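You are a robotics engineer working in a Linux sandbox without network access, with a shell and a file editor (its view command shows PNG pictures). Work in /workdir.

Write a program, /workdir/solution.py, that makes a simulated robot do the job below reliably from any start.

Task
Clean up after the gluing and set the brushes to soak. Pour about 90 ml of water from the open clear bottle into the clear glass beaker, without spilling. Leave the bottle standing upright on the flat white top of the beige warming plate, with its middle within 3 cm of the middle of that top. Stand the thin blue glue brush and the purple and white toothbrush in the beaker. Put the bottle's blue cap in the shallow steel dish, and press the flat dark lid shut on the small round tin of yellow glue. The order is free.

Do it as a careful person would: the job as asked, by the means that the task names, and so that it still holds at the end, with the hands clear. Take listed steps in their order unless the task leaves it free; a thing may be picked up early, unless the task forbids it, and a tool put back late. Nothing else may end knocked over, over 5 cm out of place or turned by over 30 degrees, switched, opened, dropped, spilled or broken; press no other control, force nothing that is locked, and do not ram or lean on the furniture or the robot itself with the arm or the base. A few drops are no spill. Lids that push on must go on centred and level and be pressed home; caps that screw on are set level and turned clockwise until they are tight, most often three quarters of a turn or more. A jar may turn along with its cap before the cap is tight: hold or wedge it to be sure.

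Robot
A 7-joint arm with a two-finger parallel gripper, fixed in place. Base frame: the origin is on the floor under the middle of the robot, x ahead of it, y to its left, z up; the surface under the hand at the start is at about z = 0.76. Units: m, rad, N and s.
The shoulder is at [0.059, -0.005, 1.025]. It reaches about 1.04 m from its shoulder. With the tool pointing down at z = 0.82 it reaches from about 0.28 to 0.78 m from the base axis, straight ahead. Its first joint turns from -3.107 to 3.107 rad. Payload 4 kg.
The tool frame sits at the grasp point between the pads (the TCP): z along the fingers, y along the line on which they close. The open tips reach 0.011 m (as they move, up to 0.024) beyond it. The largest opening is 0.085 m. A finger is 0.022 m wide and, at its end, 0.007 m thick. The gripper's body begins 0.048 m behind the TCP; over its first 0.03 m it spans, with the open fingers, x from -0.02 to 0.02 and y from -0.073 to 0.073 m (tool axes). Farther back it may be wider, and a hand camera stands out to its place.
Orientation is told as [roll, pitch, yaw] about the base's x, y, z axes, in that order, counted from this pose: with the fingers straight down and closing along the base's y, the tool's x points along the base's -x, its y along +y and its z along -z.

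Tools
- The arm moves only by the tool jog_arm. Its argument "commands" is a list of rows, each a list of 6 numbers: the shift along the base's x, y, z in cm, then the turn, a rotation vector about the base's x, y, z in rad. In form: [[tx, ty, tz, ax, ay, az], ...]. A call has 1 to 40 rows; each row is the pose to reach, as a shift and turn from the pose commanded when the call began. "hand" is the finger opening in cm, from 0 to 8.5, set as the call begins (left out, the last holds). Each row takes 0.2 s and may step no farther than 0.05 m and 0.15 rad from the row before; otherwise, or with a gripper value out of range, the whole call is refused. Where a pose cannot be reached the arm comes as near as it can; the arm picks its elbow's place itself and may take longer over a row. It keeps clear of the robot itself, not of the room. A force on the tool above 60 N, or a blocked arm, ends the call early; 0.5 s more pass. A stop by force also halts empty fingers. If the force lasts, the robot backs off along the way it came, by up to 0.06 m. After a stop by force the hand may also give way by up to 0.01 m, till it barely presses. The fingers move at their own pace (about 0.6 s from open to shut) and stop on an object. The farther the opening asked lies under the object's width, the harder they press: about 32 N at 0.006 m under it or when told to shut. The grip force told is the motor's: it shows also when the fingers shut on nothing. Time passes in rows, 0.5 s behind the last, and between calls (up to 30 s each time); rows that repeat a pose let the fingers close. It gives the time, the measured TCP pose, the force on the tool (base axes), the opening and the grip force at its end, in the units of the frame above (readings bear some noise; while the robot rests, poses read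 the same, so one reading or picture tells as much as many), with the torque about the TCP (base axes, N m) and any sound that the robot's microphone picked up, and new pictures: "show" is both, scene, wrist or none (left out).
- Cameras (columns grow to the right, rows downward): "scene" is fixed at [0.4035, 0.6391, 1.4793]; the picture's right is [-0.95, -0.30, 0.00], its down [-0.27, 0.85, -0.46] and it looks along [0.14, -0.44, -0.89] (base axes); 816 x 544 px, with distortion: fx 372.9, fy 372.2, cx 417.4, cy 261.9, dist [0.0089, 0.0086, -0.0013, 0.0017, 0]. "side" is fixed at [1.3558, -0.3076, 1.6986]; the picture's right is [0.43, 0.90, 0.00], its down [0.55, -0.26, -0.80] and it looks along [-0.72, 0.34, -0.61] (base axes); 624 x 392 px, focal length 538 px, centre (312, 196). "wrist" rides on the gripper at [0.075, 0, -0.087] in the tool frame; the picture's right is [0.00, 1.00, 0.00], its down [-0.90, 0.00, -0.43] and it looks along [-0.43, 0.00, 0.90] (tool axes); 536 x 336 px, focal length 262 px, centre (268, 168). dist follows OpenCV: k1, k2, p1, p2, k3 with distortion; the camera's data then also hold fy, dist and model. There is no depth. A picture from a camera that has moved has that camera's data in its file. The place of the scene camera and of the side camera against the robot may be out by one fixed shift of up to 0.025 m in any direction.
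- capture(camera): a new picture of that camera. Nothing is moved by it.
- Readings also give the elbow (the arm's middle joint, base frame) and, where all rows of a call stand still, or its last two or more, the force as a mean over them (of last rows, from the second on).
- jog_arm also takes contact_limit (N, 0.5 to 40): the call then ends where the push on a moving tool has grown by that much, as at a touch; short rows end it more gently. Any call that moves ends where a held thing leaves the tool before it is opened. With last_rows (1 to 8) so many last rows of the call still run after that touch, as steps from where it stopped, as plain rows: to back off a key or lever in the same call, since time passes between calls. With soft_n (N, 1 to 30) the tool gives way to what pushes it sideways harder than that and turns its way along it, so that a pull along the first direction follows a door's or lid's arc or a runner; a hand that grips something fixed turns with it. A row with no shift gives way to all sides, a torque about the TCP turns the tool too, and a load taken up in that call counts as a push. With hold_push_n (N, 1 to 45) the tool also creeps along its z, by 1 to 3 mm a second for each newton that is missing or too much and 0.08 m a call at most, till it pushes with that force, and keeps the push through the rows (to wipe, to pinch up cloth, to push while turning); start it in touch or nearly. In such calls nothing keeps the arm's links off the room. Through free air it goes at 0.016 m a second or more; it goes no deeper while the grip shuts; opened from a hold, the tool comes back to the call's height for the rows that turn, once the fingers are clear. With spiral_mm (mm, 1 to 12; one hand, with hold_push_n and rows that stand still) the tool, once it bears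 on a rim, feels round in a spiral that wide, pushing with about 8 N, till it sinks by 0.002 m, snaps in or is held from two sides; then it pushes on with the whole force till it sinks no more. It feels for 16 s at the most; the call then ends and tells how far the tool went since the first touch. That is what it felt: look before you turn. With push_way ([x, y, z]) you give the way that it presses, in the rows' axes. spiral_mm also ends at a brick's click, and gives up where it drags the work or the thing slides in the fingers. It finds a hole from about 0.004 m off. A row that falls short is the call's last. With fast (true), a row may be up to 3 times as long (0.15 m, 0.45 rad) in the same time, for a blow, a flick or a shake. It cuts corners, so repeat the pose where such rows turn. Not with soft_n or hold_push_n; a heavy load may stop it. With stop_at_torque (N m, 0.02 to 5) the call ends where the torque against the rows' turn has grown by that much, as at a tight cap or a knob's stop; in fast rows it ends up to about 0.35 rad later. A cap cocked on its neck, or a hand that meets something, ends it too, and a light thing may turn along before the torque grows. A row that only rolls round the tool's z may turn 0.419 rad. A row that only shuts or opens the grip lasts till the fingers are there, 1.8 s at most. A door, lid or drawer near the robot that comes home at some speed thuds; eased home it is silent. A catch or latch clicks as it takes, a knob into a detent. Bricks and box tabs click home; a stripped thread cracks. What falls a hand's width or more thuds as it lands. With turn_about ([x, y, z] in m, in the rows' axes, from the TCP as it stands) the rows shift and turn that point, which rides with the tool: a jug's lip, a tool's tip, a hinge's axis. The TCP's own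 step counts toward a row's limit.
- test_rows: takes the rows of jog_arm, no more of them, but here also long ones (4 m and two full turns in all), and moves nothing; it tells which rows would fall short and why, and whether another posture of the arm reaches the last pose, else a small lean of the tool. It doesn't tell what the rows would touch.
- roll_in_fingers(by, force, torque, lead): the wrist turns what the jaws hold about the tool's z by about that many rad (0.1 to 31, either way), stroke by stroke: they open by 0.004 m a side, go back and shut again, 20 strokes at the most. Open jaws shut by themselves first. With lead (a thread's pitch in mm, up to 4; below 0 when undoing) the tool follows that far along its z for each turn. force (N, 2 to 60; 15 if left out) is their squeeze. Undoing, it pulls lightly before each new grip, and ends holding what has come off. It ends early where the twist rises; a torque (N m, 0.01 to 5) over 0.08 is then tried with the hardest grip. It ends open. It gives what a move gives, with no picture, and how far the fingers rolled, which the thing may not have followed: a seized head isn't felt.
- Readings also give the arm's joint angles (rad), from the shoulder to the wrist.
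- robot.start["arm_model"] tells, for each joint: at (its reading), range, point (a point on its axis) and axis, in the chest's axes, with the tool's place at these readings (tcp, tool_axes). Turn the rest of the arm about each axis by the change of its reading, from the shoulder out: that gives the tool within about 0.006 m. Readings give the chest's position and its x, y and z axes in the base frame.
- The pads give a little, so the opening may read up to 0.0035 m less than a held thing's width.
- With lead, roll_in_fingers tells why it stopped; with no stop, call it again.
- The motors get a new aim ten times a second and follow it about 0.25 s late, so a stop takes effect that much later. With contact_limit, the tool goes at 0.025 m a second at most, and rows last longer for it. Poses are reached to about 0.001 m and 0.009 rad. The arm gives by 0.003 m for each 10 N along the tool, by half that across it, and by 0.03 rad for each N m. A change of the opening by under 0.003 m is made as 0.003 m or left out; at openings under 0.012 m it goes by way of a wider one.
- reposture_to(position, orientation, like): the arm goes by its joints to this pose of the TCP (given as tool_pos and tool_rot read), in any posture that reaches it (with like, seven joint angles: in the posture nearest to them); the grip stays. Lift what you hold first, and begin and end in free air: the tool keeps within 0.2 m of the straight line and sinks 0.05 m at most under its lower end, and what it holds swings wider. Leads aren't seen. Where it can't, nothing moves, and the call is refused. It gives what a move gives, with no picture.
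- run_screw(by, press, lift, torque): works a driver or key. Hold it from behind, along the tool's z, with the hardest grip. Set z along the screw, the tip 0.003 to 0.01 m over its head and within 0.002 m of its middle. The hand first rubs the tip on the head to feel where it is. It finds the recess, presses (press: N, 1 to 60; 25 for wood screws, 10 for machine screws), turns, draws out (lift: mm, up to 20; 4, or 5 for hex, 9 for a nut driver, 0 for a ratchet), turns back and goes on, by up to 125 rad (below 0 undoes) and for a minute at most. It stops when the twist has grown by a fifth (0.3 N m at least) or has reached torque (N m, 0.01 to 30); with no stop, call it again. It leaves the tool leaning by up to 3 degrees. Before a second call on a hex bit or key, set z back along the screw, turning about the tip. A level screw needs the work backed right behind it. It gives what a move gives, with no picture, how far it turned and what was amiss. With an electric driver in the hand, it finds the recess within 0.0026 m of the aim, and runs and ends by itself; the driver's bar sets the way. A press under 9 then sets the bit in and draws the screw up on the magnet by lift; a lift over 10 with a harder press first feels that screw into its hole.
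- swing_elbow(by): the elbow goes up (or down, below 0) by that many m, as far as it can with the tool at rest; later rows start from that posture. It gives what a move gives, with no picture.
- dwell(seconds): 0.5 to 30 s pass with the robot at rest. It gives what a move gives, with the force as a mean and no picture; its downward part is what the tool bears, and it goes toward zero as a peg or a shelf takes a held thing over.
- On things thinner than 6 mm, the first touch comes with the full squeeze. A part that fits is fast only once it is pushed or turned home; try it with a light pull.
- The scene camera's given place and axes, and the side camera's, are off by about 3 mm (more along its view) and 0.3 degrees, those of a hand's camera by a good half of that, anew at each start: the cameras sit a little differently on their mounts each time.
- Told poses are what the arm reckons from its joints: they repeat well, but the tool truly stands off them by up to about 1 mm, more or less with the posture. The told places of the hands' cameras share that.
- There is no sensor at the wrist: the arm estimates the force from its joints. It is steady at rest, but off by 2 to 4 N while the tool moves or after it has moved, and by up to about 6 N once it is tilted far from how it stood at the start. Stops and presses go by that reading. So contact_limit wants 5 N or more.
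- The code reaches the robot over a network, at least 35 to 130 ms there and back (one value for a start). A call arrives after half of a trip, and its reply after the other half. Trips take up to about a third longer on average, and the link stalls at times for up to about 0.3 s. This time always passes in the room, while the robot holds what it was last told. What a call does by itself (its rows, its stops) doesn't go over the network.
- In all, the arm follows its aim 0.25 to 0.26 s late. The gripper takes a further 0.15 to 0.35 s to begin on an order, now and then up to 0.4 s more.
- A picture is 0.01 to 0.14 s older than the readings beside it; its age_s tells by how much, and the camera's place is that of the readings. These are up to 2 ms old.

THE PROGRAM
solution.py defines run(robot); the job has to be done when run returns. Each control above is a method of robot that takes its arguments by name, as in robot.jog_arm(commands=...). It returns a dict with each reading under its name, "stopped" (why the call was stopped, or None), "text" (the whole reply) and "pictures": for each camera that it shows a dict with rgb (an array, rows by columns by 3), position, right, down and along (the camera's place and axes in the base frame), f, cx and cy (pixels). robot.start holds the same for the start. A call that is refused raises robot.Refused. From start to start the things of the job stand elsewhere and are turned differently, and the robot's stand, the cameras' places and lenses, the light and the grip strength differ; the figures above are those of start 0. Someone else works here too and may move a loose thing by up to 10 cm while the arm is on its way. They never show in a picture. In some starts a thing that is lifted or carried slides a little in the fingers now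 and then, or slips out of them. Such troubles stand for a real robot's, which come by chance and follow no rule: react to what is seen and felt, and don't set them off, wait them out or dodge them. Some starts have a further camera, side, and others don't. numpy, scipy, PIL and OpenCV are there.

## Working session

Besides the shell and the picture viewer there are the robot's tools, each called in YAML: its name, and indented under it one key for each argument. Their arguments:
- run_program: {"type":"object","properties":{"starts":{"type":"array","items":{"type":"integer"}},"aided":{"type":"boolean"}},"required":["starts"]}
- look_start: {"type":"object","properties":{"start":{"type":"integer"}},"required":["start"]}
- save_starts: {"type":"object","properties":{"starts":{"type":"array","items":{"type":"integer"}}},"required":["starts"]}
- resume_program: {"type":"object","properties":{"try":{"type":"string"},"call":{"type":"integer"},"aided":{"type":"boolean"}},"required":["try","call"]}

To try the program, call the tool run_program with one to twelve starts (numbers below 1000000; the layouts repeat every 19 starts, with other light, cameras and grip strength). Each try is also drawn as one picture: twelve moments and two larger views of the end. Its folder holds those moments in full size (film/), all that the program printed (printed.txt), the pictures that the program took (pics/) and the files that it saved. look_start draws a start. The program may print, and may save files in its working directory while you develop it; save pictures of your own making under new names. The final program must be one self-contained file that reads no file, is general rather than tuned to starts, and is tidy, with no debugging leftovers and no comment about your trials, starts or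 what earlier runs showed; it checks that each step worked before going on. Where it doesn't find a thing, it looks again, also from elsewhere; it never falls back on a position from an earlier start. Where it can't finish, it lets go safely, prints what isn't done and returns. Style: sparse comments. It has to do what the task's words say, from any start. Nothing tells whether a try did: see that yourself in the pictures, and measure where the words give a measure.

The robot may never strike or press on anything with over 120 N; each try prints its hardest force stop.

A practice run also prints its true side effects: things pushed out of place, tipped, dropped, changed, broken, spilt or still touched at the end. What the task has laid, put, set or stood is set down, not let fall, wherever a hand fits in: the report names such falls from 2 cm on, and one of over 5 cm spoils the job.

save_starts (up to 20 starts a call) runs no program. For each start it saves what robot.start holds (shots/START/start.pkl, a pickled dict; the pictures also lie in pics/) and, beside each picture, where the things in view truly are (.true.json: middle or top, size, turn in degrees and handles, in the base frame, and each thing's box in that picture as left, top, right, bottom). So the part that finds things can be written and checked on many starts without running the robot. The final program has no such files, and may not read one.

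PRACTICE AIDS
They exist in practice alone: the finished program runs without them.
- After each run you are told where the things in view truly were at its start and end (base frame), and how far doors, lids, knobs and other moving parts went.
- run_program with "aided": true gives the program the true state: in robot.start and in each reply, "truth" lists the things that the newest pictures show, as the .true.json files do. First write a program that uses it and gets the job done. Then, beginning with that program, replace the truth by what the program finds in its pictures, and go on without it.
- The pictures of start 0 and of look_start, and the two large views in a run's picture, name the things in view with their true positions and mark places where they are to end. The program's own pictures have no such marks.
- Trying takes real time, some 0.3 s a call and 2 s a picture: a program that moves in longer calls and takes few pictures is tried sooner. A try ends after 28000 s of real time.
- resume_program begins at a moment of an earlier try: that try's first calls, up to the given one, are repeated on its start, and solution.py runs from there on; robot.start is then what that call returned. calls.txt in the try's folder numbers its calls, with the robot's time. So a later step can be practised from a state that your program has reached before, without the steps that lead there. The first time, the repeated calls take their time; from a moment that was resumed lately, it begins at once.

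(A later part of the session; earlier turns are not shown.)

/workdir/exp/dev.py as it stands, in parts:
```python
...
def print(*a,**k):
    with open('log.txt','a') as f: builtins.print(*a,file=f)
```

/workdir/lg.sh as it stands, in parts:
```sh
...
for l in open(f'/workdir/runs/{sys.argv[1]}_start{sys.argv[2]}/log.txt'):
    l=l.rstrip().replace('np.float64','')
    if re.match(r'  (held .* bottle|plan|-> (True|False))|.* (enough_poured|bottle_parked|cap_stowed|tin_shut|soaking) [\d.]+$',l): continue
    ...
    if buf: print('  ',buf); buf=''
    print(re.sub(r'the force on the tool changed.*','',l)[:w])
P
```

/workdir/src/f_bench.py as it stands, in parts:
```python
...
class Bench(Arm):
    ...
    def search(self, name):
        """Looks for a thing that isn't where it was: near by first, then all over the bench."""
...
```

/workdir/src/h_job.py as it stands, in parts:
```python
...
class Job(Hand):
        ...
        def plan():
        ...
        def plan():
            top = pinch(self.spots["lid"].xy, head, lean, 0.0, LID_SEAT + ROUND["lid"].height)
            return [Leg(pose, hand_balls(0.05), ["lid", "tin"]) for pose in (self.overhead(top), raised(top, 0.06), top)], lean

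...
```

run_program:
  starts: [123,126,127,128,129,130,131,132,134,138]
  aided: true

```text
start 123: the program ran to its end; ended at 1046 s after 696 calls; force stops 0; side effects: none; picture: runs/016_start123/film.png
truly, at the start (base frame, m): rinse bottle middle [0.326, 0.062, 0.828], turned -62.0 degrees; lab beaker middle [0.33, 0.221, 0.807], turned -178.0 degrees; warming plate top [0.597, -0.28, 0.834], turned -90.0 degrees; glue brush middle [0.765, 0.251, 0.766], turned -132.0 degrees; toothbrush middle [0.39, 0.29, 0.765], turned 0.0 degrees; cap middle [0.53, 0.27, 0.773], turned -90.0 degrees; screw dish middle [0.443, 0.049, 0.774], turned 9.0 degrees; tin of ultraviolet glue middle [0.766, -0.011, 0.77], turned 38.0 degrees; cell charger plug middle [0.318, -0.05, 0.865], turned 90.0 degrees; cell charger cord middle [0.403, -0.069, 0.775]; warming plate plug middle [0.318, -0.25, 0.865], turned 90.0 degrees; glue tin lid middle [0.55, 0.04, 0.764], turned -90.0 degrees
truly, at the end (base frame, m): rinse bottle middle [0.597, -0.28, 0.902], turned -2.0 degrees; lab beaker middle [0.33, 0.221, 0.807], turned -178.0 degrees; warming plate top [0.597, -0.28, 0.834], turned -90.0 degrees; glue brush middle [0.321, 0.224, 0.825], turned -55.0 degrees; toothbrush middle [0.323, 0.245, 0.847], turned -56.0 degrees; cap middle [0.443, 0.05, 0.782], turned 150.0 degrees; screw dish middle [0.443, 0.049, 0.774], turned 9.0 degrees; tin of ultraviolet glue middle [0.766, -0.006, 0.77], turned 38.0 degrees; cell charger plug middle [0.318, -0.05, 0.865], turned 90.0 degrees; black wiping cloth middle [0.445, 0.402, 0.772], its own corners [[0.383, 0.43, 0.764], [0.394, 0.379, 0.782], [0.488, 0.369, 0.791], [0.51, 0.393, 0.76]], 36%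 lying open
truly, parts that move: alcohol dish slides from 0 (shut) to 7 (open) mm: -0 at the start, -0 to -0 on the way, -0 at the end; cell charger key slides from 0 (shut) to 2 (open) mm: -0 at the start, -0 to -0 on the way, -0 at the end; ultraviolet box lid turns from 0 (shut) to 100 (open) degrees: -0 at the start, -0 to -0 on the way, -0 at the end; warming plate dial turns from -90 (shut) to 90 (open) degrees: -90 at the start, -90 to -90 on the way, -90 at the end; warming plate key slides from 0 (shut) to 2 (open) mm: -0 at the start, -0 to -0 on the way, -0 at the end; screen cleaner spray trigger turns from 0 (shut) to 20 (open) degrees: -0 at the start, -0 to -0 on the way, -0 at the end; ultraviolet lamp box key slides from 0 (shut) to 2 (open) mm: -0 at the start, -0 to -0 on the way, -0 at the end
Not done: stand the toothbrush in the beaker

start 126: the program ran to its end; ended at 479 s after 258 calls; force stops 0; side effects: none; picture: runs/016_start126/film.png
truly, at the start (base frame, m): rinse bottle middle [0.225, 0.214, 0.828], turned -115.0 degrees; lab beaker middle [0.254, 0.345, 0.807], turned 69.0 degrees; warming plate top [0.497, -0.13, 0.834], turned -90.0 degrees; glue brush middle [0.546, 0.294, 0.766], turned -13.0 degrees; toothbrush middle [0.29, 0.44, 0.765], turned 0.0 degrees; cap middle [0.43, 0.42, 0.773], turned -90.0 degrees; screw dish middle [0.385, 0.3, 0.774], turned -90.0 degrees; tin of ultraviolet glue middle [0.659, 0.194, 0.77], turned 85.0 degrees; warming plate plug middle [0.218, -0.1, 0.865], turned 90.0 degrees; cell charger plug middle [0.218, 0.1, 0.865], turned 90.0 degrees; warming plate middle [0.497, -0.13, 0.797], turned 90.0 degrees; warming plate cord middle [0.308, -0.119, 0.774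]; cell charger cord middle [0.303, 0.082, 0.775]; cell charger middle [0.497, 0.07, 0.774], turned 90.0 degrees; warming plate dial middle [0.57, -0.108, 0.791], turned to -90.0 degrees (shut -90.0, open 90.0); cell charger key middle [0.548, 0.103, 0.786], slid to -0.0 (shut 0.0, open 0.002)
truly, at the end (base frame, m): rinse bottle middle [0.498, -0.129, 0.902], turned 95.0 degrees; lab beaker middle [0.254, 0.345, 0.807], turned 69.0 degrees; warming plate top [0.497, -0.13, 0.834], turned -90.0 degrees; glue brush middle [0.25, 0.353, 0.825], turned -18.0 degrees; toothbrush middle [0.276, 0.336, 0.847], turned 169.0 degrees; cap middle [0.385, 0.3, 0.782], turned 90.0 degrees; screw dish middle [0.385, 0.3, 0.774], turned -90.0 degrees; tin of ultraviolet glue middle [0.656, 0.197, 0.77], turned 87.0 degrees; cell charger plug middle [0.218, 0.1, 0.865], turned 90.0 degrees; black wiping cloth middle [0.345, 0.552, 0.772], its own corners [[0.283, 0.58, 0.764], [0.294, 0.529, 0.782], [0.388, 0.519, 0.791], [0.41, 0.543, 0.76]], 36% lying open; cell charger cord middle [0.303, 0.082, 0.775]; alcohol dish middle [0.56, 0.38, 0.844], slid to -0.0 (shut 0.0, open 0.007)
truly, parts that move: warming plate dial turns from -90 (shut) to 90 (open) degrees: -90 at the start, -90 to -90 on the way, -90 at the end; cell charger key slides from 0 (shut) to 2 (open) mm: -0 at the start, -0 to -0 on the way, -0 at the end; alcohol dish slides from 0 (shut) to 7 (open) mm: -0 at the start, -0 to -0 on the way, -0 at the end; ultraviolet box lid turns from 0 (shut) to 100 (open) degrees: -0 at the start, -0 to -0 on the way, -0 at the end; screen cleaner spray trigger turns from 0 (shut) to 20 (open) degrees: -0 at the start, -0 to -0 on the way, -0 at the end; warming plate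 key slides from 0 (shut) to 2 (open) mm: -0 at the start, -0 to -0 on the way, -0 at the end; ultraviolet lamp box key slides from 0 (shut) to 2 (open) mm: -0 at the start, -0 to -0 on the way, -0 at the end
The job is done.

start 127: the program ran to its end; ended at 520 s after 272 calls; force stops 0; side effects: none; picture: runs/016_start127/film.png
truly, at the start (base frame, m): rinse bottle middle [0.294, 0.208, 0.828], turned 48.0 degrees; lab beaker middle [0.293, 0.346, 0.807], turned -147.0 degrees; warming plate top [0.547, -0.13, 0.834], turned -90.0 degrees; glue brush middle [0.679, 0.373, 0.766], turned -89.0 degrees; toothbrush middle [0.351, 0.471, 0.765], turned -9.0 degrees; cap middle [0.48, 0.42, 0.773], turned -90.0 degrees; screw dish middle [0.439, 0.318, 0.774], turned -82.0 degrees; tin of ultraviolet glue middle [0.801, 0.138, 0.77], turned 84.0 degrees; cell charger plug middle [0.268, 0.1, 0.865], turned 90.0 degrees; warming plate plug middle [0.268, -0.1, 0.865], turned 90.0 degrees; cell charger cord middle [0.353, 0.082, 0.775]; cell charger middle [0.547, 0.07, 0.774], turned 90.0 degrees; glue tin lid middle [0.5, 0.19, 0.764], turned -90.0 degrees; warming plate cord middle [0.358, -0.119, 0.774]; cell charger key middle [0.598, 0.103, 0.786], slid to -0.0 (shut 0.0, open 0.002); tool pot middle [0.605, 0.188, 0.809], turned -90.0 degrees
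truly, at the end (base frame, m): rinse bottle middle [0.547, -0.131, 0.902], turned 137.0 degrees; lab beaker middle [0.293, 0.346, 0.807], turned -147.0 degrees; warming plate top [0.547, -0.13, 0.834], turned -90.0 degrees; glue brush middle [0.297, 0.34, 0.824], turned 158.0 degrees; toothbrush middle [0.272, 0.361, 0.847], turned -19.0 degrees; cap middle [0.44, 0.318, 0.782], turned 165.0 degrees; screw dish middle [0.439, 0.318, 0.774], turned -82.0 degrees; tin of ultraviolet glue middle [0.803, 0.133, 0.77], turned 84.0 degrees; cell charger plug middle [0.268, 0.1, 0.865], turned 90.0 degrees; black wiping cloth middle [0.395, 0.552, 0.772], its own corners [[0.333, 0.58, 0.764], [0.344, 0.529, 0.782], [0.438, 0.519, 0.791], [0.46, 0.543, 0.76]], 36% lying open; cell charger cord middle [0.353, 0.082, 0.775]
truly, parts that move: cell charger key slides from 0 (shut) to 2 (open) mm: -0 at the start, -0 to -0 on the way, -0 at the end; alcohol dish slides from 0 (shut) to 7 (open) mm: -0 at the start, -0 to -0 on the way, -0 at the end; warming plate key slides from 0 (shut) to 2 (open) mm: -0 at the start, -0 to -0 on the way, -0 at the end; warming plate dial turns from -90 (shut) to 90 (open) degrees: -90 at the start, -90 to -90 on the way, -90 at the end; ultraviolet box lid turns from 0 (shut) to 100 (open) degrees: -0 at the start, -0 to -0 on the way, -0 at the end; screen cleaner spray trigger turns from 0 (shut) to 20 (open) degrees: -0 at the start, -0 to -0 on the way, -0 at the end; ultraviolet lamp box key slides from 0 (shut) to 2 (open) mm: -0 at the start, -0 to -0 on the way, -0 at the end
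The job is done.

start 128: the program ran to its end; ended at 528 s after 278 calls; force stops 0; side effects: none; picture: runs/016_start128/film.png
truly, at the start (base frame, m): rinse bottle middle [0.345, -0.004, 0.828], turned -102.0 degrees; lab beaker middle [0.273, 0.325, 0.807], turned 81.0 degrees; warming plate top [0.547, -0.33, 0.834], turned -90.0 degrees; glue brush middle [0.53, 0.121, 0.766], turned -84.0 degrees; toothbrush middle [0.34, 0.24, 0.765], turned 0.0 degrees; cap middle [0.48, 0.22, 0.773], turned -90.0 degrees; screw dish middle [0.348, 0.146, 0.774], turned 92.0 degrees; tin of ultraviolet glue middle [0.796, 0.219, 0.77], turned 61.0 degrees; black wiping cloth middle [0.395, 0.352, 0.772], its own corners [[0.333, 0.38, 0.764], [0.344, 0.329, 0.782], [0.438, 0.319, 0.791], [0.46, 0.343, 0.76]], 36% lying open
truly, at the end (base frame, m): rinse bottle middle [0.546, -0.33, 0.902], turned -102.0 degrees; lab beaker middle [0.274, 0.326, 0.807], turned 81.0 degrees; warming plate top [0.547, -0.33, 0.834], turned -90.0 degrees; glue brush middle [0.273, 0.319, 0.824], turned 114.0 degrees; toothbrush middle [0.252, 0.339, 0.847], turned -8.0 degrees; cap middle [0.348, 0.146, 0.782], turned -75.0 degrees; screw dish middle [0.348, 0.146, 0.774], turned 92.0 degrees; tin of ultraviolet glue middle [0.797, 0.215, 0.77], turned 61.0 degrees; black wiping cloth middle [0.395, 0.352, 0.772], its own corners [[0.333, 0.38, 0.764], [0.344, 0.329, 0.782], [0.438, 0.319, 0.791], [0.46, 0.343, 0.76]], 36% lying open; teal screwdriver middle [0.399, 0.555, 0.768], turned 13.0 degrees
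truly, parts that move: alcohol dish slides from 0 (shut) to 7 (open) mm: -0 at the start, -0 to -0 on the way, -0 at the end; cell charger key slides from 0 (shut) to 2 (open) mm: -0 at the start, -0 to -0 on the way, -0 at the end; warming plate key slides from 0 (shut) to 2 (open) mm: -0 at the start, -0 to -0 on the way, -0 at the end; ultraviolet box lid turns from 0 (shut) to 100 (open) degrees: -0 at the start, -0 to -0 on the way, -0 at the end; warming plate dial turns from -90 (shut) to 90 (open) degrees: -90 at the start, -90 to -90 on the way, -90 at the end; flex cable end turns from -100 (shut) to 100 (open) degrees: -0 at the start, -0 to -0 on the way, -0 at the end; screen cleaner spray trigger turns from 0 (shut) to 20 (open) degrees: -0 at the start, -0 to -0 on the way, -0 at the end; ultraviolet lamp box key slides from 0 (shut) to 2 (open) mm: -0 at the start, -0 to -0 on the way, -0 at the end
The job is done.

start 129: the program ran to its end; ended at 551 s after 290 calls; force stops 0; side effects: none; picture: runs/016_start129/film.png
truly, at the start (base frame, m): rinse bottle middle [0.333, 0.265, 0.828], turned 54.0 degrees; lab beaker middle [0.249, 0.466, 0.807], turned 63.0 degrees; warming plate top [0.497, -0.03, 0.834], turned -90.0 degrees; glue brush middle [0.498, 0.446, 0.766], turned -98.0 degrees; toothbrush middle [0.29, 0.54, 0.765], turned 0.0 degrees; cap middle [0.43, 0.52, 0.773], turned -90.0 degrees; screw dish middle [0.397, 0.411, 0.774], turned -4.0 degrees; tin of ultraviolet glue middle [0.747, 0.441, 0.77], turned -9.0 degrees; cell charger plug middle [0.218, 0.2, 0.865], turned 90.0 degrees; alcohol dish middle [0.56, 0.48, 0.844], slid to -0.0 (shut 0.0, open 0.007); tool pot middle [0.555, 0.288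, 0.809], turned -90.0 degrees; glue tin lid middle [0.45, 0.29, 0.764], turned -90.0 degrees; alcohol dispenser middle [0.56, 0.48, 0.797], turned -90.0 degrees; cell charger key middle [0.548, 0.203, 0.786], slid to -0.0 (shut 0.0, open 0.002); cell charger cord middle [0.303, 0.182, 0.775]; cell charger middle [0.497, 0.17, 0.774], turned 90.0 degrees
truly, at the end (base frame, m): rinse bottle middle [0.498, -0.029, 0.902], turned -14.0 degrees; lab beaker middle [0.249, 0.466, 0.807], turned 63.0 degrees; warming plate top [0.497, -0.03, 0.834], turned -90.0 degrees; glue brush middle [0.257, 0.472, 0.824], turned 173.0 degrees; toothbrush middle [0.271, 0.455, 0.848], turned 171.0 degrees; cap middle [0.397, 0.411, 0.782], turned 150.0 degrees; screw dish middle [0.397, 0.411, 0.774], turned -4.0 degrees; tin of ultraviolet glue middle [0.752, 0.443, 0.77], turned -7.0 degrees; cell charger plug middle [0.218, 0.2, 0.865], turned 90.0 degrees; cell charger cord middle [0.303, 0.182, 0.775]; black wiping cloth middle [0.345, 0.652, 0.772], its own corners [[0.283, 0.68, 0.764], [0.294, 0.629, 0.782], [0.388, 0.619, 0.791], [0.41, 0.643, 0.76]], 36% lying open; alcohol dish middle [0.56, 0.48, 0.844], slid to -0.0 (shut 0.0, open 0.007)
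truly, parts that move: alcohol dish slides from 0 (shut) to 7 (open) mm: -0 at the start, -0 to -0 on the way, -0 at the end; cell charger key slides from 0 (shut) to 2 (open) mm: -0 at the start, -0 to -0 on the way, -0 at the end; warming plate dial turns from -90 (shut) to 90 (open) degrees: -90 at the start, -90 to -90 on the way, -90 at the end; ultraviolet box lid turns from 0 (shut) to 100 (open) degrees: -0 at the start, -0 to -0 on the way, -0 at the end; screen cleaner spray trigger turns from 0 (shut) to 20 (open) degrees: -0 at the start, -0 to -0 on the way, -0 at the end; warming plate key slides from 0 (shut) to 2 (open) mm: -0 at the start, -0 to -0 on the way, -0 at the end; ultraviolet lamp box key slides from 0 (shut) to 2 (open) mm: -0 at the start, -0 to -0 on the way, -0 at the end
The job is done.

start 130: the program ran to its end; ended at 497 s after 273 calls; force stops 0; side effects: none; picture: runs/016_start130/film.png
truly, at the start (base frame, m): rinse bottle middle [0.267, 0.22, 0.828], turned -4.0 degrees; lab beaker middle [0.223, 0.408, 0.807], turned -60.0 degrees; warming plate top [0.497, -0.08, 0.834], turned -90.0 degrees; glue brush middle [0.716, 0.301, 0.766], turned 149.0 degrees; toothbrush middle [0.29, 0.49, 0.765], turned 0.0 degrees; cap middle [0.43, 0.47, 0.773], turned -90.0 degrees; screw dish middle [0.417, 0.373, 0.774], turned -97.0 degrees; tin of ultraviolet glue middle [0.769, 0.401, 0.77], turned -52.0 degrees; cell charger plug middle [0.218, 0.15, 0.865], turned 90.0 degrees
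truly, at the end (base frame, m): rinse bottle middle [0.496, -0.081, 0.902], turned 96.0 degrees; lab beaker middle [0.223, 0.408, 0.807], turned -60.0 degrees; warming plate top [0.497, -0.08, 0.834], turned -90.0 degrees; glue brush middle [0.217, 0.41, 0.825], turned 0.0 degrees; toothbrush middle [0.201, 0.397, 0.847], turned 0.0 degrees; cap middle [0.417, 0.373, 0.782], turned 150.0 degrees; screw dish middle [0.417, 0.373, 0.774], turned -97.0 degrees; tin of ultraviolet glue middle [0.774, 0.403, 0.77], turned -53.0 degrees; cell charger plug middle [0.218, 0.15, 0.865], turned 90.0 degrees; black wiping cloth middle [0.345, 0.603, 0.772], its own corners [[0.283, 0.63, 0.764], [0.294, 0.579, 0.782], [0.388, 0.569, 0.791], [0.41, 0.593, 0.76]], 36% lying open; cell charger cord middle [0.303, 0.132, 0.775]
truly, parts that move: alcohol dish slides from 0 (shut) to 7 (open) mm: -0 at the start, -0 to -0 on the way, -0 at the end; cell charger key slides from 0 (shut) to 2 (open) mm: -0 at the start, -0 to -0 on the way, -0 at the end; warming plate key slides from 0 (shut) to 2 (open) mm: -0 at the start, -0 to -0 on the way, -0 at the end; warming plate dial turns from -90 (shut) to 90 (open) degrees: -90 at the start, -90 to -90 on the way, -90 at the end; ultraviolet box lid turns from 0 (shut) to 100 (open) degrees: -0 at the start, -0 to -0 on the way, -0 at the end; ultraviolet lamp box key slides from 0 (shut) to 2 (open) mm: -0 at the start, -0 to -0 on the way, -0 at the end; screen cleaner spray trigger turns from 0 (shut) to 20 (open) degrees: -0 at the start, -0 to -0 on the way, -0 at the end
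The job is done.

start 131: the program ran to its end; ended at 564 s after 294 calls; force stops 0; side effects: none; picture: runs/016_start131/film.png
truly, at the start (base frame, m): rinse bottle middle [0.438, 0.184, 0.828], turned 114.0 degrees; lab beaker middle [0.318, 0.5, 0.807], turned -176.0 degrees; warming plate top [0.597, -0.13, 0.834], turned -90.0 degrees; glue brush middle [0.58, 0.321, 0.766], turned -84.0 degrees; toothbrush middle [0.39, 0.44, 0.765], turned 0.0 degrees; cap middle [0.53, 0.42, 0.773], turned -90.0 degrees; screw dish middle [0.486, 0.314, 0.774], turned 96.0 degrees; tin of ultraviolet glue middle [0.756, 0.129, 0.77], turned 133.0 degrees; cell charger plug middle [0.318, 0.1, 0.865], turned 90.0 degrees; cell charger cord middle [0.403, 0.081, 0.775]; alcohol dish middle [0.66, 0.38, 0.844], slid to -0.0 (shut 0.0, open 0.007); glue tin lid middle [0.55, 0.19, 0.764], turned -90.0 degrees; black wiping cloth middle [0.445, 0.552, 0.772], its own corners [[0.383, 0.58, 0.764], [0.394, 0.529, 0.782], [0.488, 0.519, 0.791], [0.51, 0.543, 0.76]], 36% lying open
truly, at the end (base frame, m): rinse bottle middle [0.598, -0.131, 0.902], turned 40.0 degrees; lab beaker middle [0.318, 0.5, 0.807], turned -176.0 degrees; warming plate top [0.597, -0.13, 0.834], turned -90.0 degrees; glue brush middle [0.325, 0.504, 0.824], turned 176.0 degrees; toothbrush middle [0.292, 0.499, 0.846], turned -11.0 degrees; cap middle [0.487, 0.314, 0.782], turned 150.0 degrees; screw dish middle [0.486, 0.314, 0.774], turned 96.0 degrees; tin of ultraviolet glue middle [0.757, 0.133, 0.77], turned 133.0 degrees; black wiping cloth middle [0.445, 0.552, 0.772], its own corners [[0.383, 0.58, 0.764], [0.394, 0.529, 0.782], [0.488, 0.519, 0.791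], [0.51, 0.543, 0.76]], 36% lying open; teal screwdriver middle [0.449, 0.755, 0.768], turned 13.0 degrees
truly, parts that move: alcohol dish slides from 0 (shut) to 7 (open) mm: -0 at the start, -0 to -0 on the way, -0 at the end; cell charger key slides from 0 (shut) to 2 (open) mm: -0 at the start, -0 to -0 on the way, -0 at the end; warming plate dial turns from -90 (shut) to 90 (open) degrees: -90 at the start, -90 to -90 on the way, -90 at the end; ultraviolet box lid turns from 0 (shut) to 100 (open) degrees: -0 at the start, -0 to -0 on the way, -0 at the end; screen cleaner spray trigger turns from 0 (shut) to 20 (open) degrees: -0 at the start, -0 to -0 on the way, -0 at the end; warming plate key slides from 0 (shut) to 2 (open) mm: -0 at the start, -0 to -0 on the way, -0 at the end; ultraviolet lamp box key slides from 0 (shut) to 2 (open) mm: -0 at the start, -0 to -0 on the way, -0 at the end
The job is done.

start 132: the program ran to its end; ended at 520 s after 292 calls; force stops 0; side effects: none; picture: runs/016_start132/film.png
truly, at the start (base frame, m): rinse bottle middle [0.295, -0.006, 0.828], turned 54.0 degrees; lab beaker middle [0.291, 0.249, 0.807], turned 52.0 degrees; warming plate top [0.547, -0.13, 0.834], turned -90.0 degrees; glue brush middle [0.735, 0.204, 0.766], turned -135.0 degrees; toothbrush middle [0.34, 0.44, 0.765], turned 0.0 degrees; cap middle [0.48, 0.42, 0.773], turned -90.0 degrees; screw dish middle [0.435, 0.3, 0.774], turned -90.0 degrees; tin of ultraviolet glue middle [0.699, 0.434, 0.77], turned -140.0 degrees; cell charger plug middle [0.268, 0.1, 0.865], turned 90.0 degrees
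truly, at the end (base frame, m): rinse bottle middle [0.546, -0.13, 0.902], turned -96.0 degrees; lab beaker middle [0.291, 0.249, 0.807], turned 52.0 degrees; warming plate top [0.547, -0.13, 0.834], turned -90.0 degrees; glue brush middle [0.284, 0.251, 0.825], turned -46.0 degrees; toothbrush middle [0.286, 0.272, 0.848], turned -51.0 degrees; cap middle [0.436, 0.3, 0.782], turned -90.0 degrees; screw dish middle [0.435, 0.3, 0.774], turned -90.0 degrees; tin of ultraviolet glue middle [0.704, 0.434, 0.77], turned -140.0 degrees; cell charger plug middle [0.268, 0.1, 0.865], turned 90.0 degrees; cell charger cord middle [0.353, 0.082, 0.775]; black wiping cloth middle [0.395, 0.552, 0.772], its own corners [[0.333, 0.58, 0.764], [0.344, 0.529, 0.782], [0.438, 0.519, 0.791], [0.46, 0.543, 0.76]], 36% lying open; warming plate plug middle [0.268, -0.1, 0.865], turned 90.0 degrees; alcohol dish middle [0.61, 0.38, 0.844], slid to -0.0 (shut 0.0, open 0.007)
truly, parts that move: alcohol dish slides from 0 (shut) to 7 (open) mm: -0 at the start, -0 to -0 on the way, -0 at the end; cell charger key slides from 0 (shut) to 2 (open) mm: -0 at the start, -0 to -0 on the way, -0 at the end; warming plate dial turns from -90 (shut) to 90 (open) degrees: -90 at the start, -90 to -90 on the way, -90 at the end; ultraviolet box lid turns from 0 (shut) to 100 (open) degrees: -0 at the start, -0 to -0 on the way, -0 at the end; screen cleaner spray trigger turns from 0 (shut) to 20 (open) degrees: -0 at the start, -0 to -0 on the way, -0 at the end; warming plate key slides from 0 (shut) to 2 (open) mm: -0 at the start, -0 to -0 on the way, -0 at the end; ultraviolet lamp box key slides from 0 (shut) to 2 (open) mm: -0 at the start, -0 to -0 on the way, -0 at the end
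The job is done.

start 134: the program ran to its end; ended at 431 s after 249 calls; force stops 0; side effects: none; picture: runs/016_start134/film.png
truly, at the start (base frame, m): rinse bottle middle [0.506, 0.276, 0.828], turned -27.0 degrees; lab beaker middle [0.381, 0.263, 0.807], turned -7.0 degrees; warming plate top [0.647, -0.08, 0.834], turned -90.0 degrees; glue brush middle [0.627, 0.471, 0.766], turned 89.0 degrees; toothbrush middle [0.44, 0.49, 0.765], turned 0.0 degrees; cap middle [0.58, 0.47, 0.773], turned -90.0 degrees; screw dish middle [0.421, 0.395, 0.774], turned -166.0 degrees; tin of ultraviolet glue middle [0.86, 0.18, 0.77], turned 72.0 degrees; cell charger plug middle [0.368, 0.15, 0.865], turned 90.0 degrees; warming plate plug middle [0.368, -0.05, 0.865], turned 90.0 degrees; cell charger cord middle [0.453, 0.131, 0.775]
truly, at the end (base frame, m): rinse bottle middle [0.646, -0.082, 0.902], turned 145.0 degrees; lab beaker middle [0.381, 0.263, 0.807], turned -7.0 degrees; warming plate top [0.647, -0.08, 0.834], turned -90.0 degrees; glue brush middle [0.384, 0.255, 0.824], turned 118.0 degrees; toothbrush middle [0.37, 0.284, 0.847], turned -41.0 degrees; cap middle [0.421, 0.396, 0.782], turned -90.0 degrees; screw dish middle [0.421, 0.395, 0.774], turned -166.0 degrees; tin of ultraviolet glue middle [0.863, 0.176, 0.77], turned 72.0 degrees; cell charger plug middle [0.368, 0.15, 0.865], turned 90.0 degrees; cell charger cord middle [0.453, 0.131, 0.775]; warming plate plug middle [0.368, -0.05, 0.865], turned 90.0 degrees
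truly, parts that move: cell charger key slides from 0 (shut) to 2 (open) mm: -0 at the start, -0 to -0 on the way, -0 at the end; ultraviolet box lid turns from 0 (shut) to 100 (open) degrees: -0 at the start, -0 to -0 on the way, -0 at the end; warming plate dial turns from -90 (shut) to 90 (open) degrees: -90 at the start, -90 to -90 on the way, -90 at the end; alcohol dish slides from 0 (shut) to 7 (open) mm: -0 at the start, -0 to -0 on the way, -0 at the end; warming plate key slides from 0 (shut) to 2 (open) mm: -0 at the start, -0 to -0 on the way, -0 at the end; screen cleaner spray trigger turns from 0 (shut) to 20 (open) degrees: -0 at the start, -0 to -0 on the way, -0 at the end; ultraviolet lamp box key slides from 0 (shut) to 2 (open) mm: -0 at the start, -0 to -0 on the way, -0 at the end
The job is done.

start 138: the program ran to its end; ended at 489 s after 275 calls; force stops 0; side effects: none; picture: runs/016_start138/film.png
truly, at the start (base frame, m): rinse bottle middle [0.264, 0.294, 0.828], turned 59.0 degrees; lab beaker middle [0.253, 0.394, 0.807], turned 179.0 degrees; warming plate top [0.497, -0.03, 0.834], turned -90.0 degrees; glue brush middle [0.475, 0.57, 0.766], turned -88.0 degrees; toothbrush middle [0.269, 0.552, 0.765], turned -144.0 degrees; cap middle [0.43, 0.52, 0.773], turned -90.0 degrees; screw dish middle [0.385, 0.4, 0.774], turned -90.0 degrees; tin of ultraviolet glue middle [0.643, 0.516, 0.77], turned -144.0 degrees; cell charger plug middle [0.218, 0.2, 0.865], turned 90.0 degrees; cell charger cord middle [0.303, 0.182, 0.775]; warming plate plug middle [0.218, 0.0, 0.865], turned 90.0 degrees
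truly, at the end (base frame, m): rinse bottle middle [0.494, -0.029, 0.902], turned -46.0 degrees; lab beaker middle [0.253, 0.394, 0.807], turned 179.0 degrees; warming plate top [0.497, -0.03, 0.834], turned -90.0 degrees; glue brush middle [0.246, 0.4, 0.825], turned -17.0 degrees; toothbrush middle [0.226, 0.388, 0.848], turned -13.0 degrees; cap middle [0.384, 0.4, 0.782], turned -104.0 degrees; screw dish middle [0.385, 0.4, 0.774], turned -90.0 degrees; tin of ultraviolet glue middle [0.648, 0.513, 0.77], turned -144.0 degrees; cell charger plug middle [0.218, 0.2, 0.865], turned 90.0 degrees; cell charger cord middle [0.303, 0.182, 0.775]; warming plate plug middle [0.218, 0.0, 0.865], turned 90.0 degrees
truly, parts that move: cell charger key slides from 0 (shut) to 2 (open) mm: -0 at the start, -0 to -0 on the way, -0 at the end; alcohol dish slides from 0 (shut) to 7 (open) mm: -0 at the start, -0 to -0 on the way, -0 at the end; warming plate dial turns from -90 (shut) to 90 (open) degrees: -90 at the start, -90 to -90 on the way, -90 at the end; ultraviolet box lid turns from 0 (shut) to 100 (open) degrees: -0 at the start, -0 to -0 on the way, -0 at the end; screen cleaner spray trigger turns from 0 (shut) to 20 (open) degrees: -0 at the start, -0 to -0 on the way, -0 at the end; warming plate key slides from 0 (shut) to 2 (open) mm: -0 at the start, -0 to -0 on the way, -0 at the end; ultraviolet lamp box key slides from 0 (shut) to 2 (open) mm: -0 at the start, -0 to -0 on the way, -0 at the end
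The job is done.
```

```bash
cd /workdir && cat > sm.py <<'E'
"""sm.py RUN: one short summary per start"""
import sys,re,glob
for f in sorted(glob.glob(f'/workdir/runs/{sys.argv[1]}_start*/log.txt'),key=lambda f:int(f.split('start')[1].split('/')[0])):
    t=open(f).read().replace('np.float64',''); s=int(f.split('start')[1].split('/')[0])
    g=re.findall(r'gauge \d+ (\S+)',t); st=[float(x) for x in re.findall(r'stirring \d+ (\S+)',t)]
    print(s,f'L{s%19}','G',' '.join(g),'| stir',max([x for x in st if x<=9] or [0]),[x for x in st if x>9],'| F',min(re.findall(r'find_standing \d+ (\S+)',t) or ['-']),'| lid',t.count('refit') and len(re.findall(r'detect \d+ tin 1 ',t)),'snap'*('snap' in t),'press'*bool(re.search(r'detect \d+ lid 1 True.*\n(?!  got)(?:  plan.*\n)?  jog.*None',t)),'| grip',(re.findall(r'got bottle \S+ \S+ (\S+)',t) or ['-'])[0],re.findall(r'mount_error \d+ (.*)',t)[-1:])
    for l in t.split('\n'):
        m=re.search(r'refit \d+ (True|False) \[(.*)\] \[(.*)\]',l); d=re.match(r'  detect .* moved (\d+) ',l)
        if re.match(r'[a-z ]+: |Not done|Traceback|\w+Error',l) or 'left the tool' in l or 'thud' in l or 'stopped' in l and 'force on the tool changed' not in l or 'refused' in l or re.match(r'  detect .*False False',l) or m and (m[1]=='False' or max(abs(float(x)) for x in m[2].split())>3) or d and int(d[1])>9:
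            print('    ',re.sub(r' to \[.*?\]| F \[.*?\]','',l)[:150])
E
python3 sm.py 016 | awk 'NR<70'
```

```text
123 L9 G 77.0 76.0 85.0 89.5 | stir 2.4 [85.7] | F 0.88 | lid 1 snap  | grip 29.5 ['[ 1.6 -0.8 -0.2]']
       detect 80 beaker 2 True [0.2517 0.1256] moved 123 err [-78.3 -95.4]
       detect 86 beaker 6 True [0.3279 0.2219] moved 123 err [-2.1  0.9]
       detect 96 beaker 2 True [0.2516 0.1243] moved 123 err [-78.4 -96.7]
       detect 102 beaker 6 True [0.3277 0.2217] moved 124 err [-2.3  0.7]
       detect 106 beaker 2 True [0.2522 0.1244] moved 123 err [-77.8 -96.6]
       detect 112 beaker 6 True [0.328  0.2218] moved 123 err [-2.   0.8]
       detect 114 beaker 2 True [0.2524 0.1255] moved 122 err [-77.6 -95.5]
       detect 120 beaker 6 True [0.3277 0.2217] moved 122 err [-2.3  0.7]
       detect 122 beaker 2 True [0.252  0.1251] moved 123 err [-78.  -95.9]
     stand the toothbrush in the beaker: the beaker doesn't stay where it was seen
       detect 128 toothbrush 6 False False moved False err False
       detect 148 toothbrush 20 False False moved False err False
     stand the toothbrush in the beaker: the toothbrush is nowhere to be seen
       detect 154 beaker 6 True [0.3279 0.2219] moved 123 err [-2.1  0.9]
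       detect 156 beaker 2 True [0.2522 0.1245] moved 123 err [-77.8 -96.5]
       detect 162 beaker 6 True [0.328 0.222] moved 123 err [-2.  1.]
       detect 164 beaker 2 True [0.2523 0.1254] moved 123 err [-77.7 -95.6]
       detect 170 beaker 6 True [0.3278 0.2216] moved 122 err [-2.2  0.6]
       detect 180 beaker 2 True [0.2515 0.1256] moved 122 err [-78.5 -95.4]
       detect 186 beaker 6 True [0.3278 0.2217] moved 123 err [-2.2  0.7]
       detect 188 beaker 2 True [0.2524 0.1264] moved 122 err [-77.6 -94.6]
       detect 194 beaker 6 True [0.328  0.2219] moved 122 err [-2.   0.9]
       detect 196 beaker 2 True [0.2523 0.1256] moved 123 err [-77.7 -95.4]
     stand the glue brush in the beaker: the beaker doesn't stay where it was seen
       detect 202 glue brush 6 False False moved False err False
       detect 222 glue brush 20 False False moved False err False
     stand the glue brush in the beaker: the glue brush is nowhere to be seen
       detect 228 beaker 6 True [0.3279 0.2218] moved 122 err [-2.1  0.8]
       detect 230 beaker 2 True [0.2523 0.1249] moved 123 err [-77.7 -96.1]
       detect 236 beaker 6 True [0.3278 0.2215] moved 123 err [-2.2  0.5]
       detect 238 beaker 2 True [0.2521 0.125 ] moved 123 err [-77.9 -96. ]
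       detect 244 beaker 6 True [0.328 0.222] moved 123 err [-2.  1.]
       detect 248 beaker 2 True [0.2519 0.1259] moved 122 err [-78.1 -95.1]
       detect 254 beaker 6 True [0.3278 0.2219] moved 122 err [-2.2  0.9]
       detect 266 beaker 2 True [0.2525 0.1245] moved 123 err [-77.5 -96.5]
       detect 272 beaker 6 True [0.3278 0.2218] moved 123 err [-2.2  0.8]
       detect 274 beaker 2 True [0.2519 0.1242] moved 124 err [-78.1 -96.8]
       detect 280 beaker 6 True [0.328  0.2218] moved 124 err [-2.   0.8]
       detect 282 beaker 2 True [0.2521 0.1253] moved 123 err [-77.9 -95.7]
     stand the toothbrush in the beaker: the beaker doesn't stay where it was seen
     Not done: stand the toothbrush in the beaker
126 L12 G 94.0 | stir 7.5 [26.8] | F 0.82 | lid 1 snap press | grip 22.5 ['[ 1.5 -1.6  1. ]']
127 L13 G 61.0 97.0 | stir 2.4 [16.8] | F 0.95 | lid 1 snap  | grip 35.7 ['[-1.1  1.   0.6]']
128 L14 G 67.5 94.0 | stir 3.8 [17.1] | F 0.94 | lid 1 snap  | grip 23.4 ['[-0.3  0.5 -1.9]']
       refused [0.25 0.23 1.07] [ 0.44  0.04  0.    1.84 -0.42  1.43  2.01] t: 350.4 | force: [0.4, -1.5, -1.8] | wrist_torque: [0.17, 0.21, -0.1] | finger
       refused [0.28 0.23 1.07] [ 0.45  0.17  0.    1.7  -0.36  1.54  2.23] t: 350.4 | force: [0.4, -1.5, -1.8] | wrist_torque: [0.17, 0.21, -0.1] | finger
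129 L15 G 70.0 92.0 | stir 3.0 [40.6] | F 0.97 | lid 1 snap  | grip 23.2 ['[-0.8  3.2 -0.4]']
     stand the glue brush in the beaker: the arm finds no free way
130 L16 G 98.5 | stir 8.7 [32.9] | F 0.95 | lid 1 snap  | grip 40.3 ['[-0.9  1.1 -0.5]']
       refused [0.26 0.31 1.07] [ 0.15  0.41 -0.82  1.51 -0.12  1.52  1.95] t: 439.2 | force: [0.9, -0.3, -1.2] | wrist_torque: [-0.11, -0.35, 0.47] | fing
       refused [0.28 0.32 1.07] [ 0.34  0.5  -0.66  1.33 -0.07  1.66  2.17] t: 439.2 | force: [0.9, -0.3, -1.2] | wrist_torque: [-0.11, -0.35, 0.47] | fing
131 L17 G 62.0 95.0 | stir 2.1 [22.1] | F 0.93 | lid 1 snap  | grip 28.1 ['[-1.3  1.2 -0.9]']
132 L18 G 61.5 87.5 | stir 4.6 [43.6] | F 0.93 | lid 1 snap  | grip 26.9 ['[ 1.  -0.5 -0.1]']
       detect 83 beaker 2 True [0.2047 0.1486] moved 134 err [ -86.3 -100.4]
       detect 89 beaker 6 True [0.2924 0.2501] moved 134 err [1.4 1.1]
134 L1 G 89.0 | stir 2.8 [29.5] | F 0.97 | lid 1 snap  | grip 44.1 ['[-2.4  0.8 -0.8]']
138 L5 G 115.5 | stir 7.2 [14.8] | F 0.91 | lid 1 snap  | grip 28.0 ['[-3.7 -0.2 -0.4]']
```

```bash
cd /workdir && wc -l src/*.py && ls runs | tail -30
```

```text
  136 src/a_head.py
  117 src/b_kin.py
   99 src/base0.py
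  116 src/c_view.py
  397 src/d_find.py
  127 src/e_arm.py
  221 src/f_bench.py
  161 src/g_hand.py
  315 src/h_job.py
   43 src/i_run.py
 1732 total
011_start81
012_start102
012_start107
012_start95
012_start96
013_start100
013_start102
013_start103
013_start96
014_start114
014_start115
014_start116
014_start117
014_start118
014_start119
014_start120
014_start121
015_start122
015_start124
015_start125
016_start123
016_start126
016_start127
016_start128
016_start129
016_start130
016_start131
016_start132
016_start134
016_start138
```

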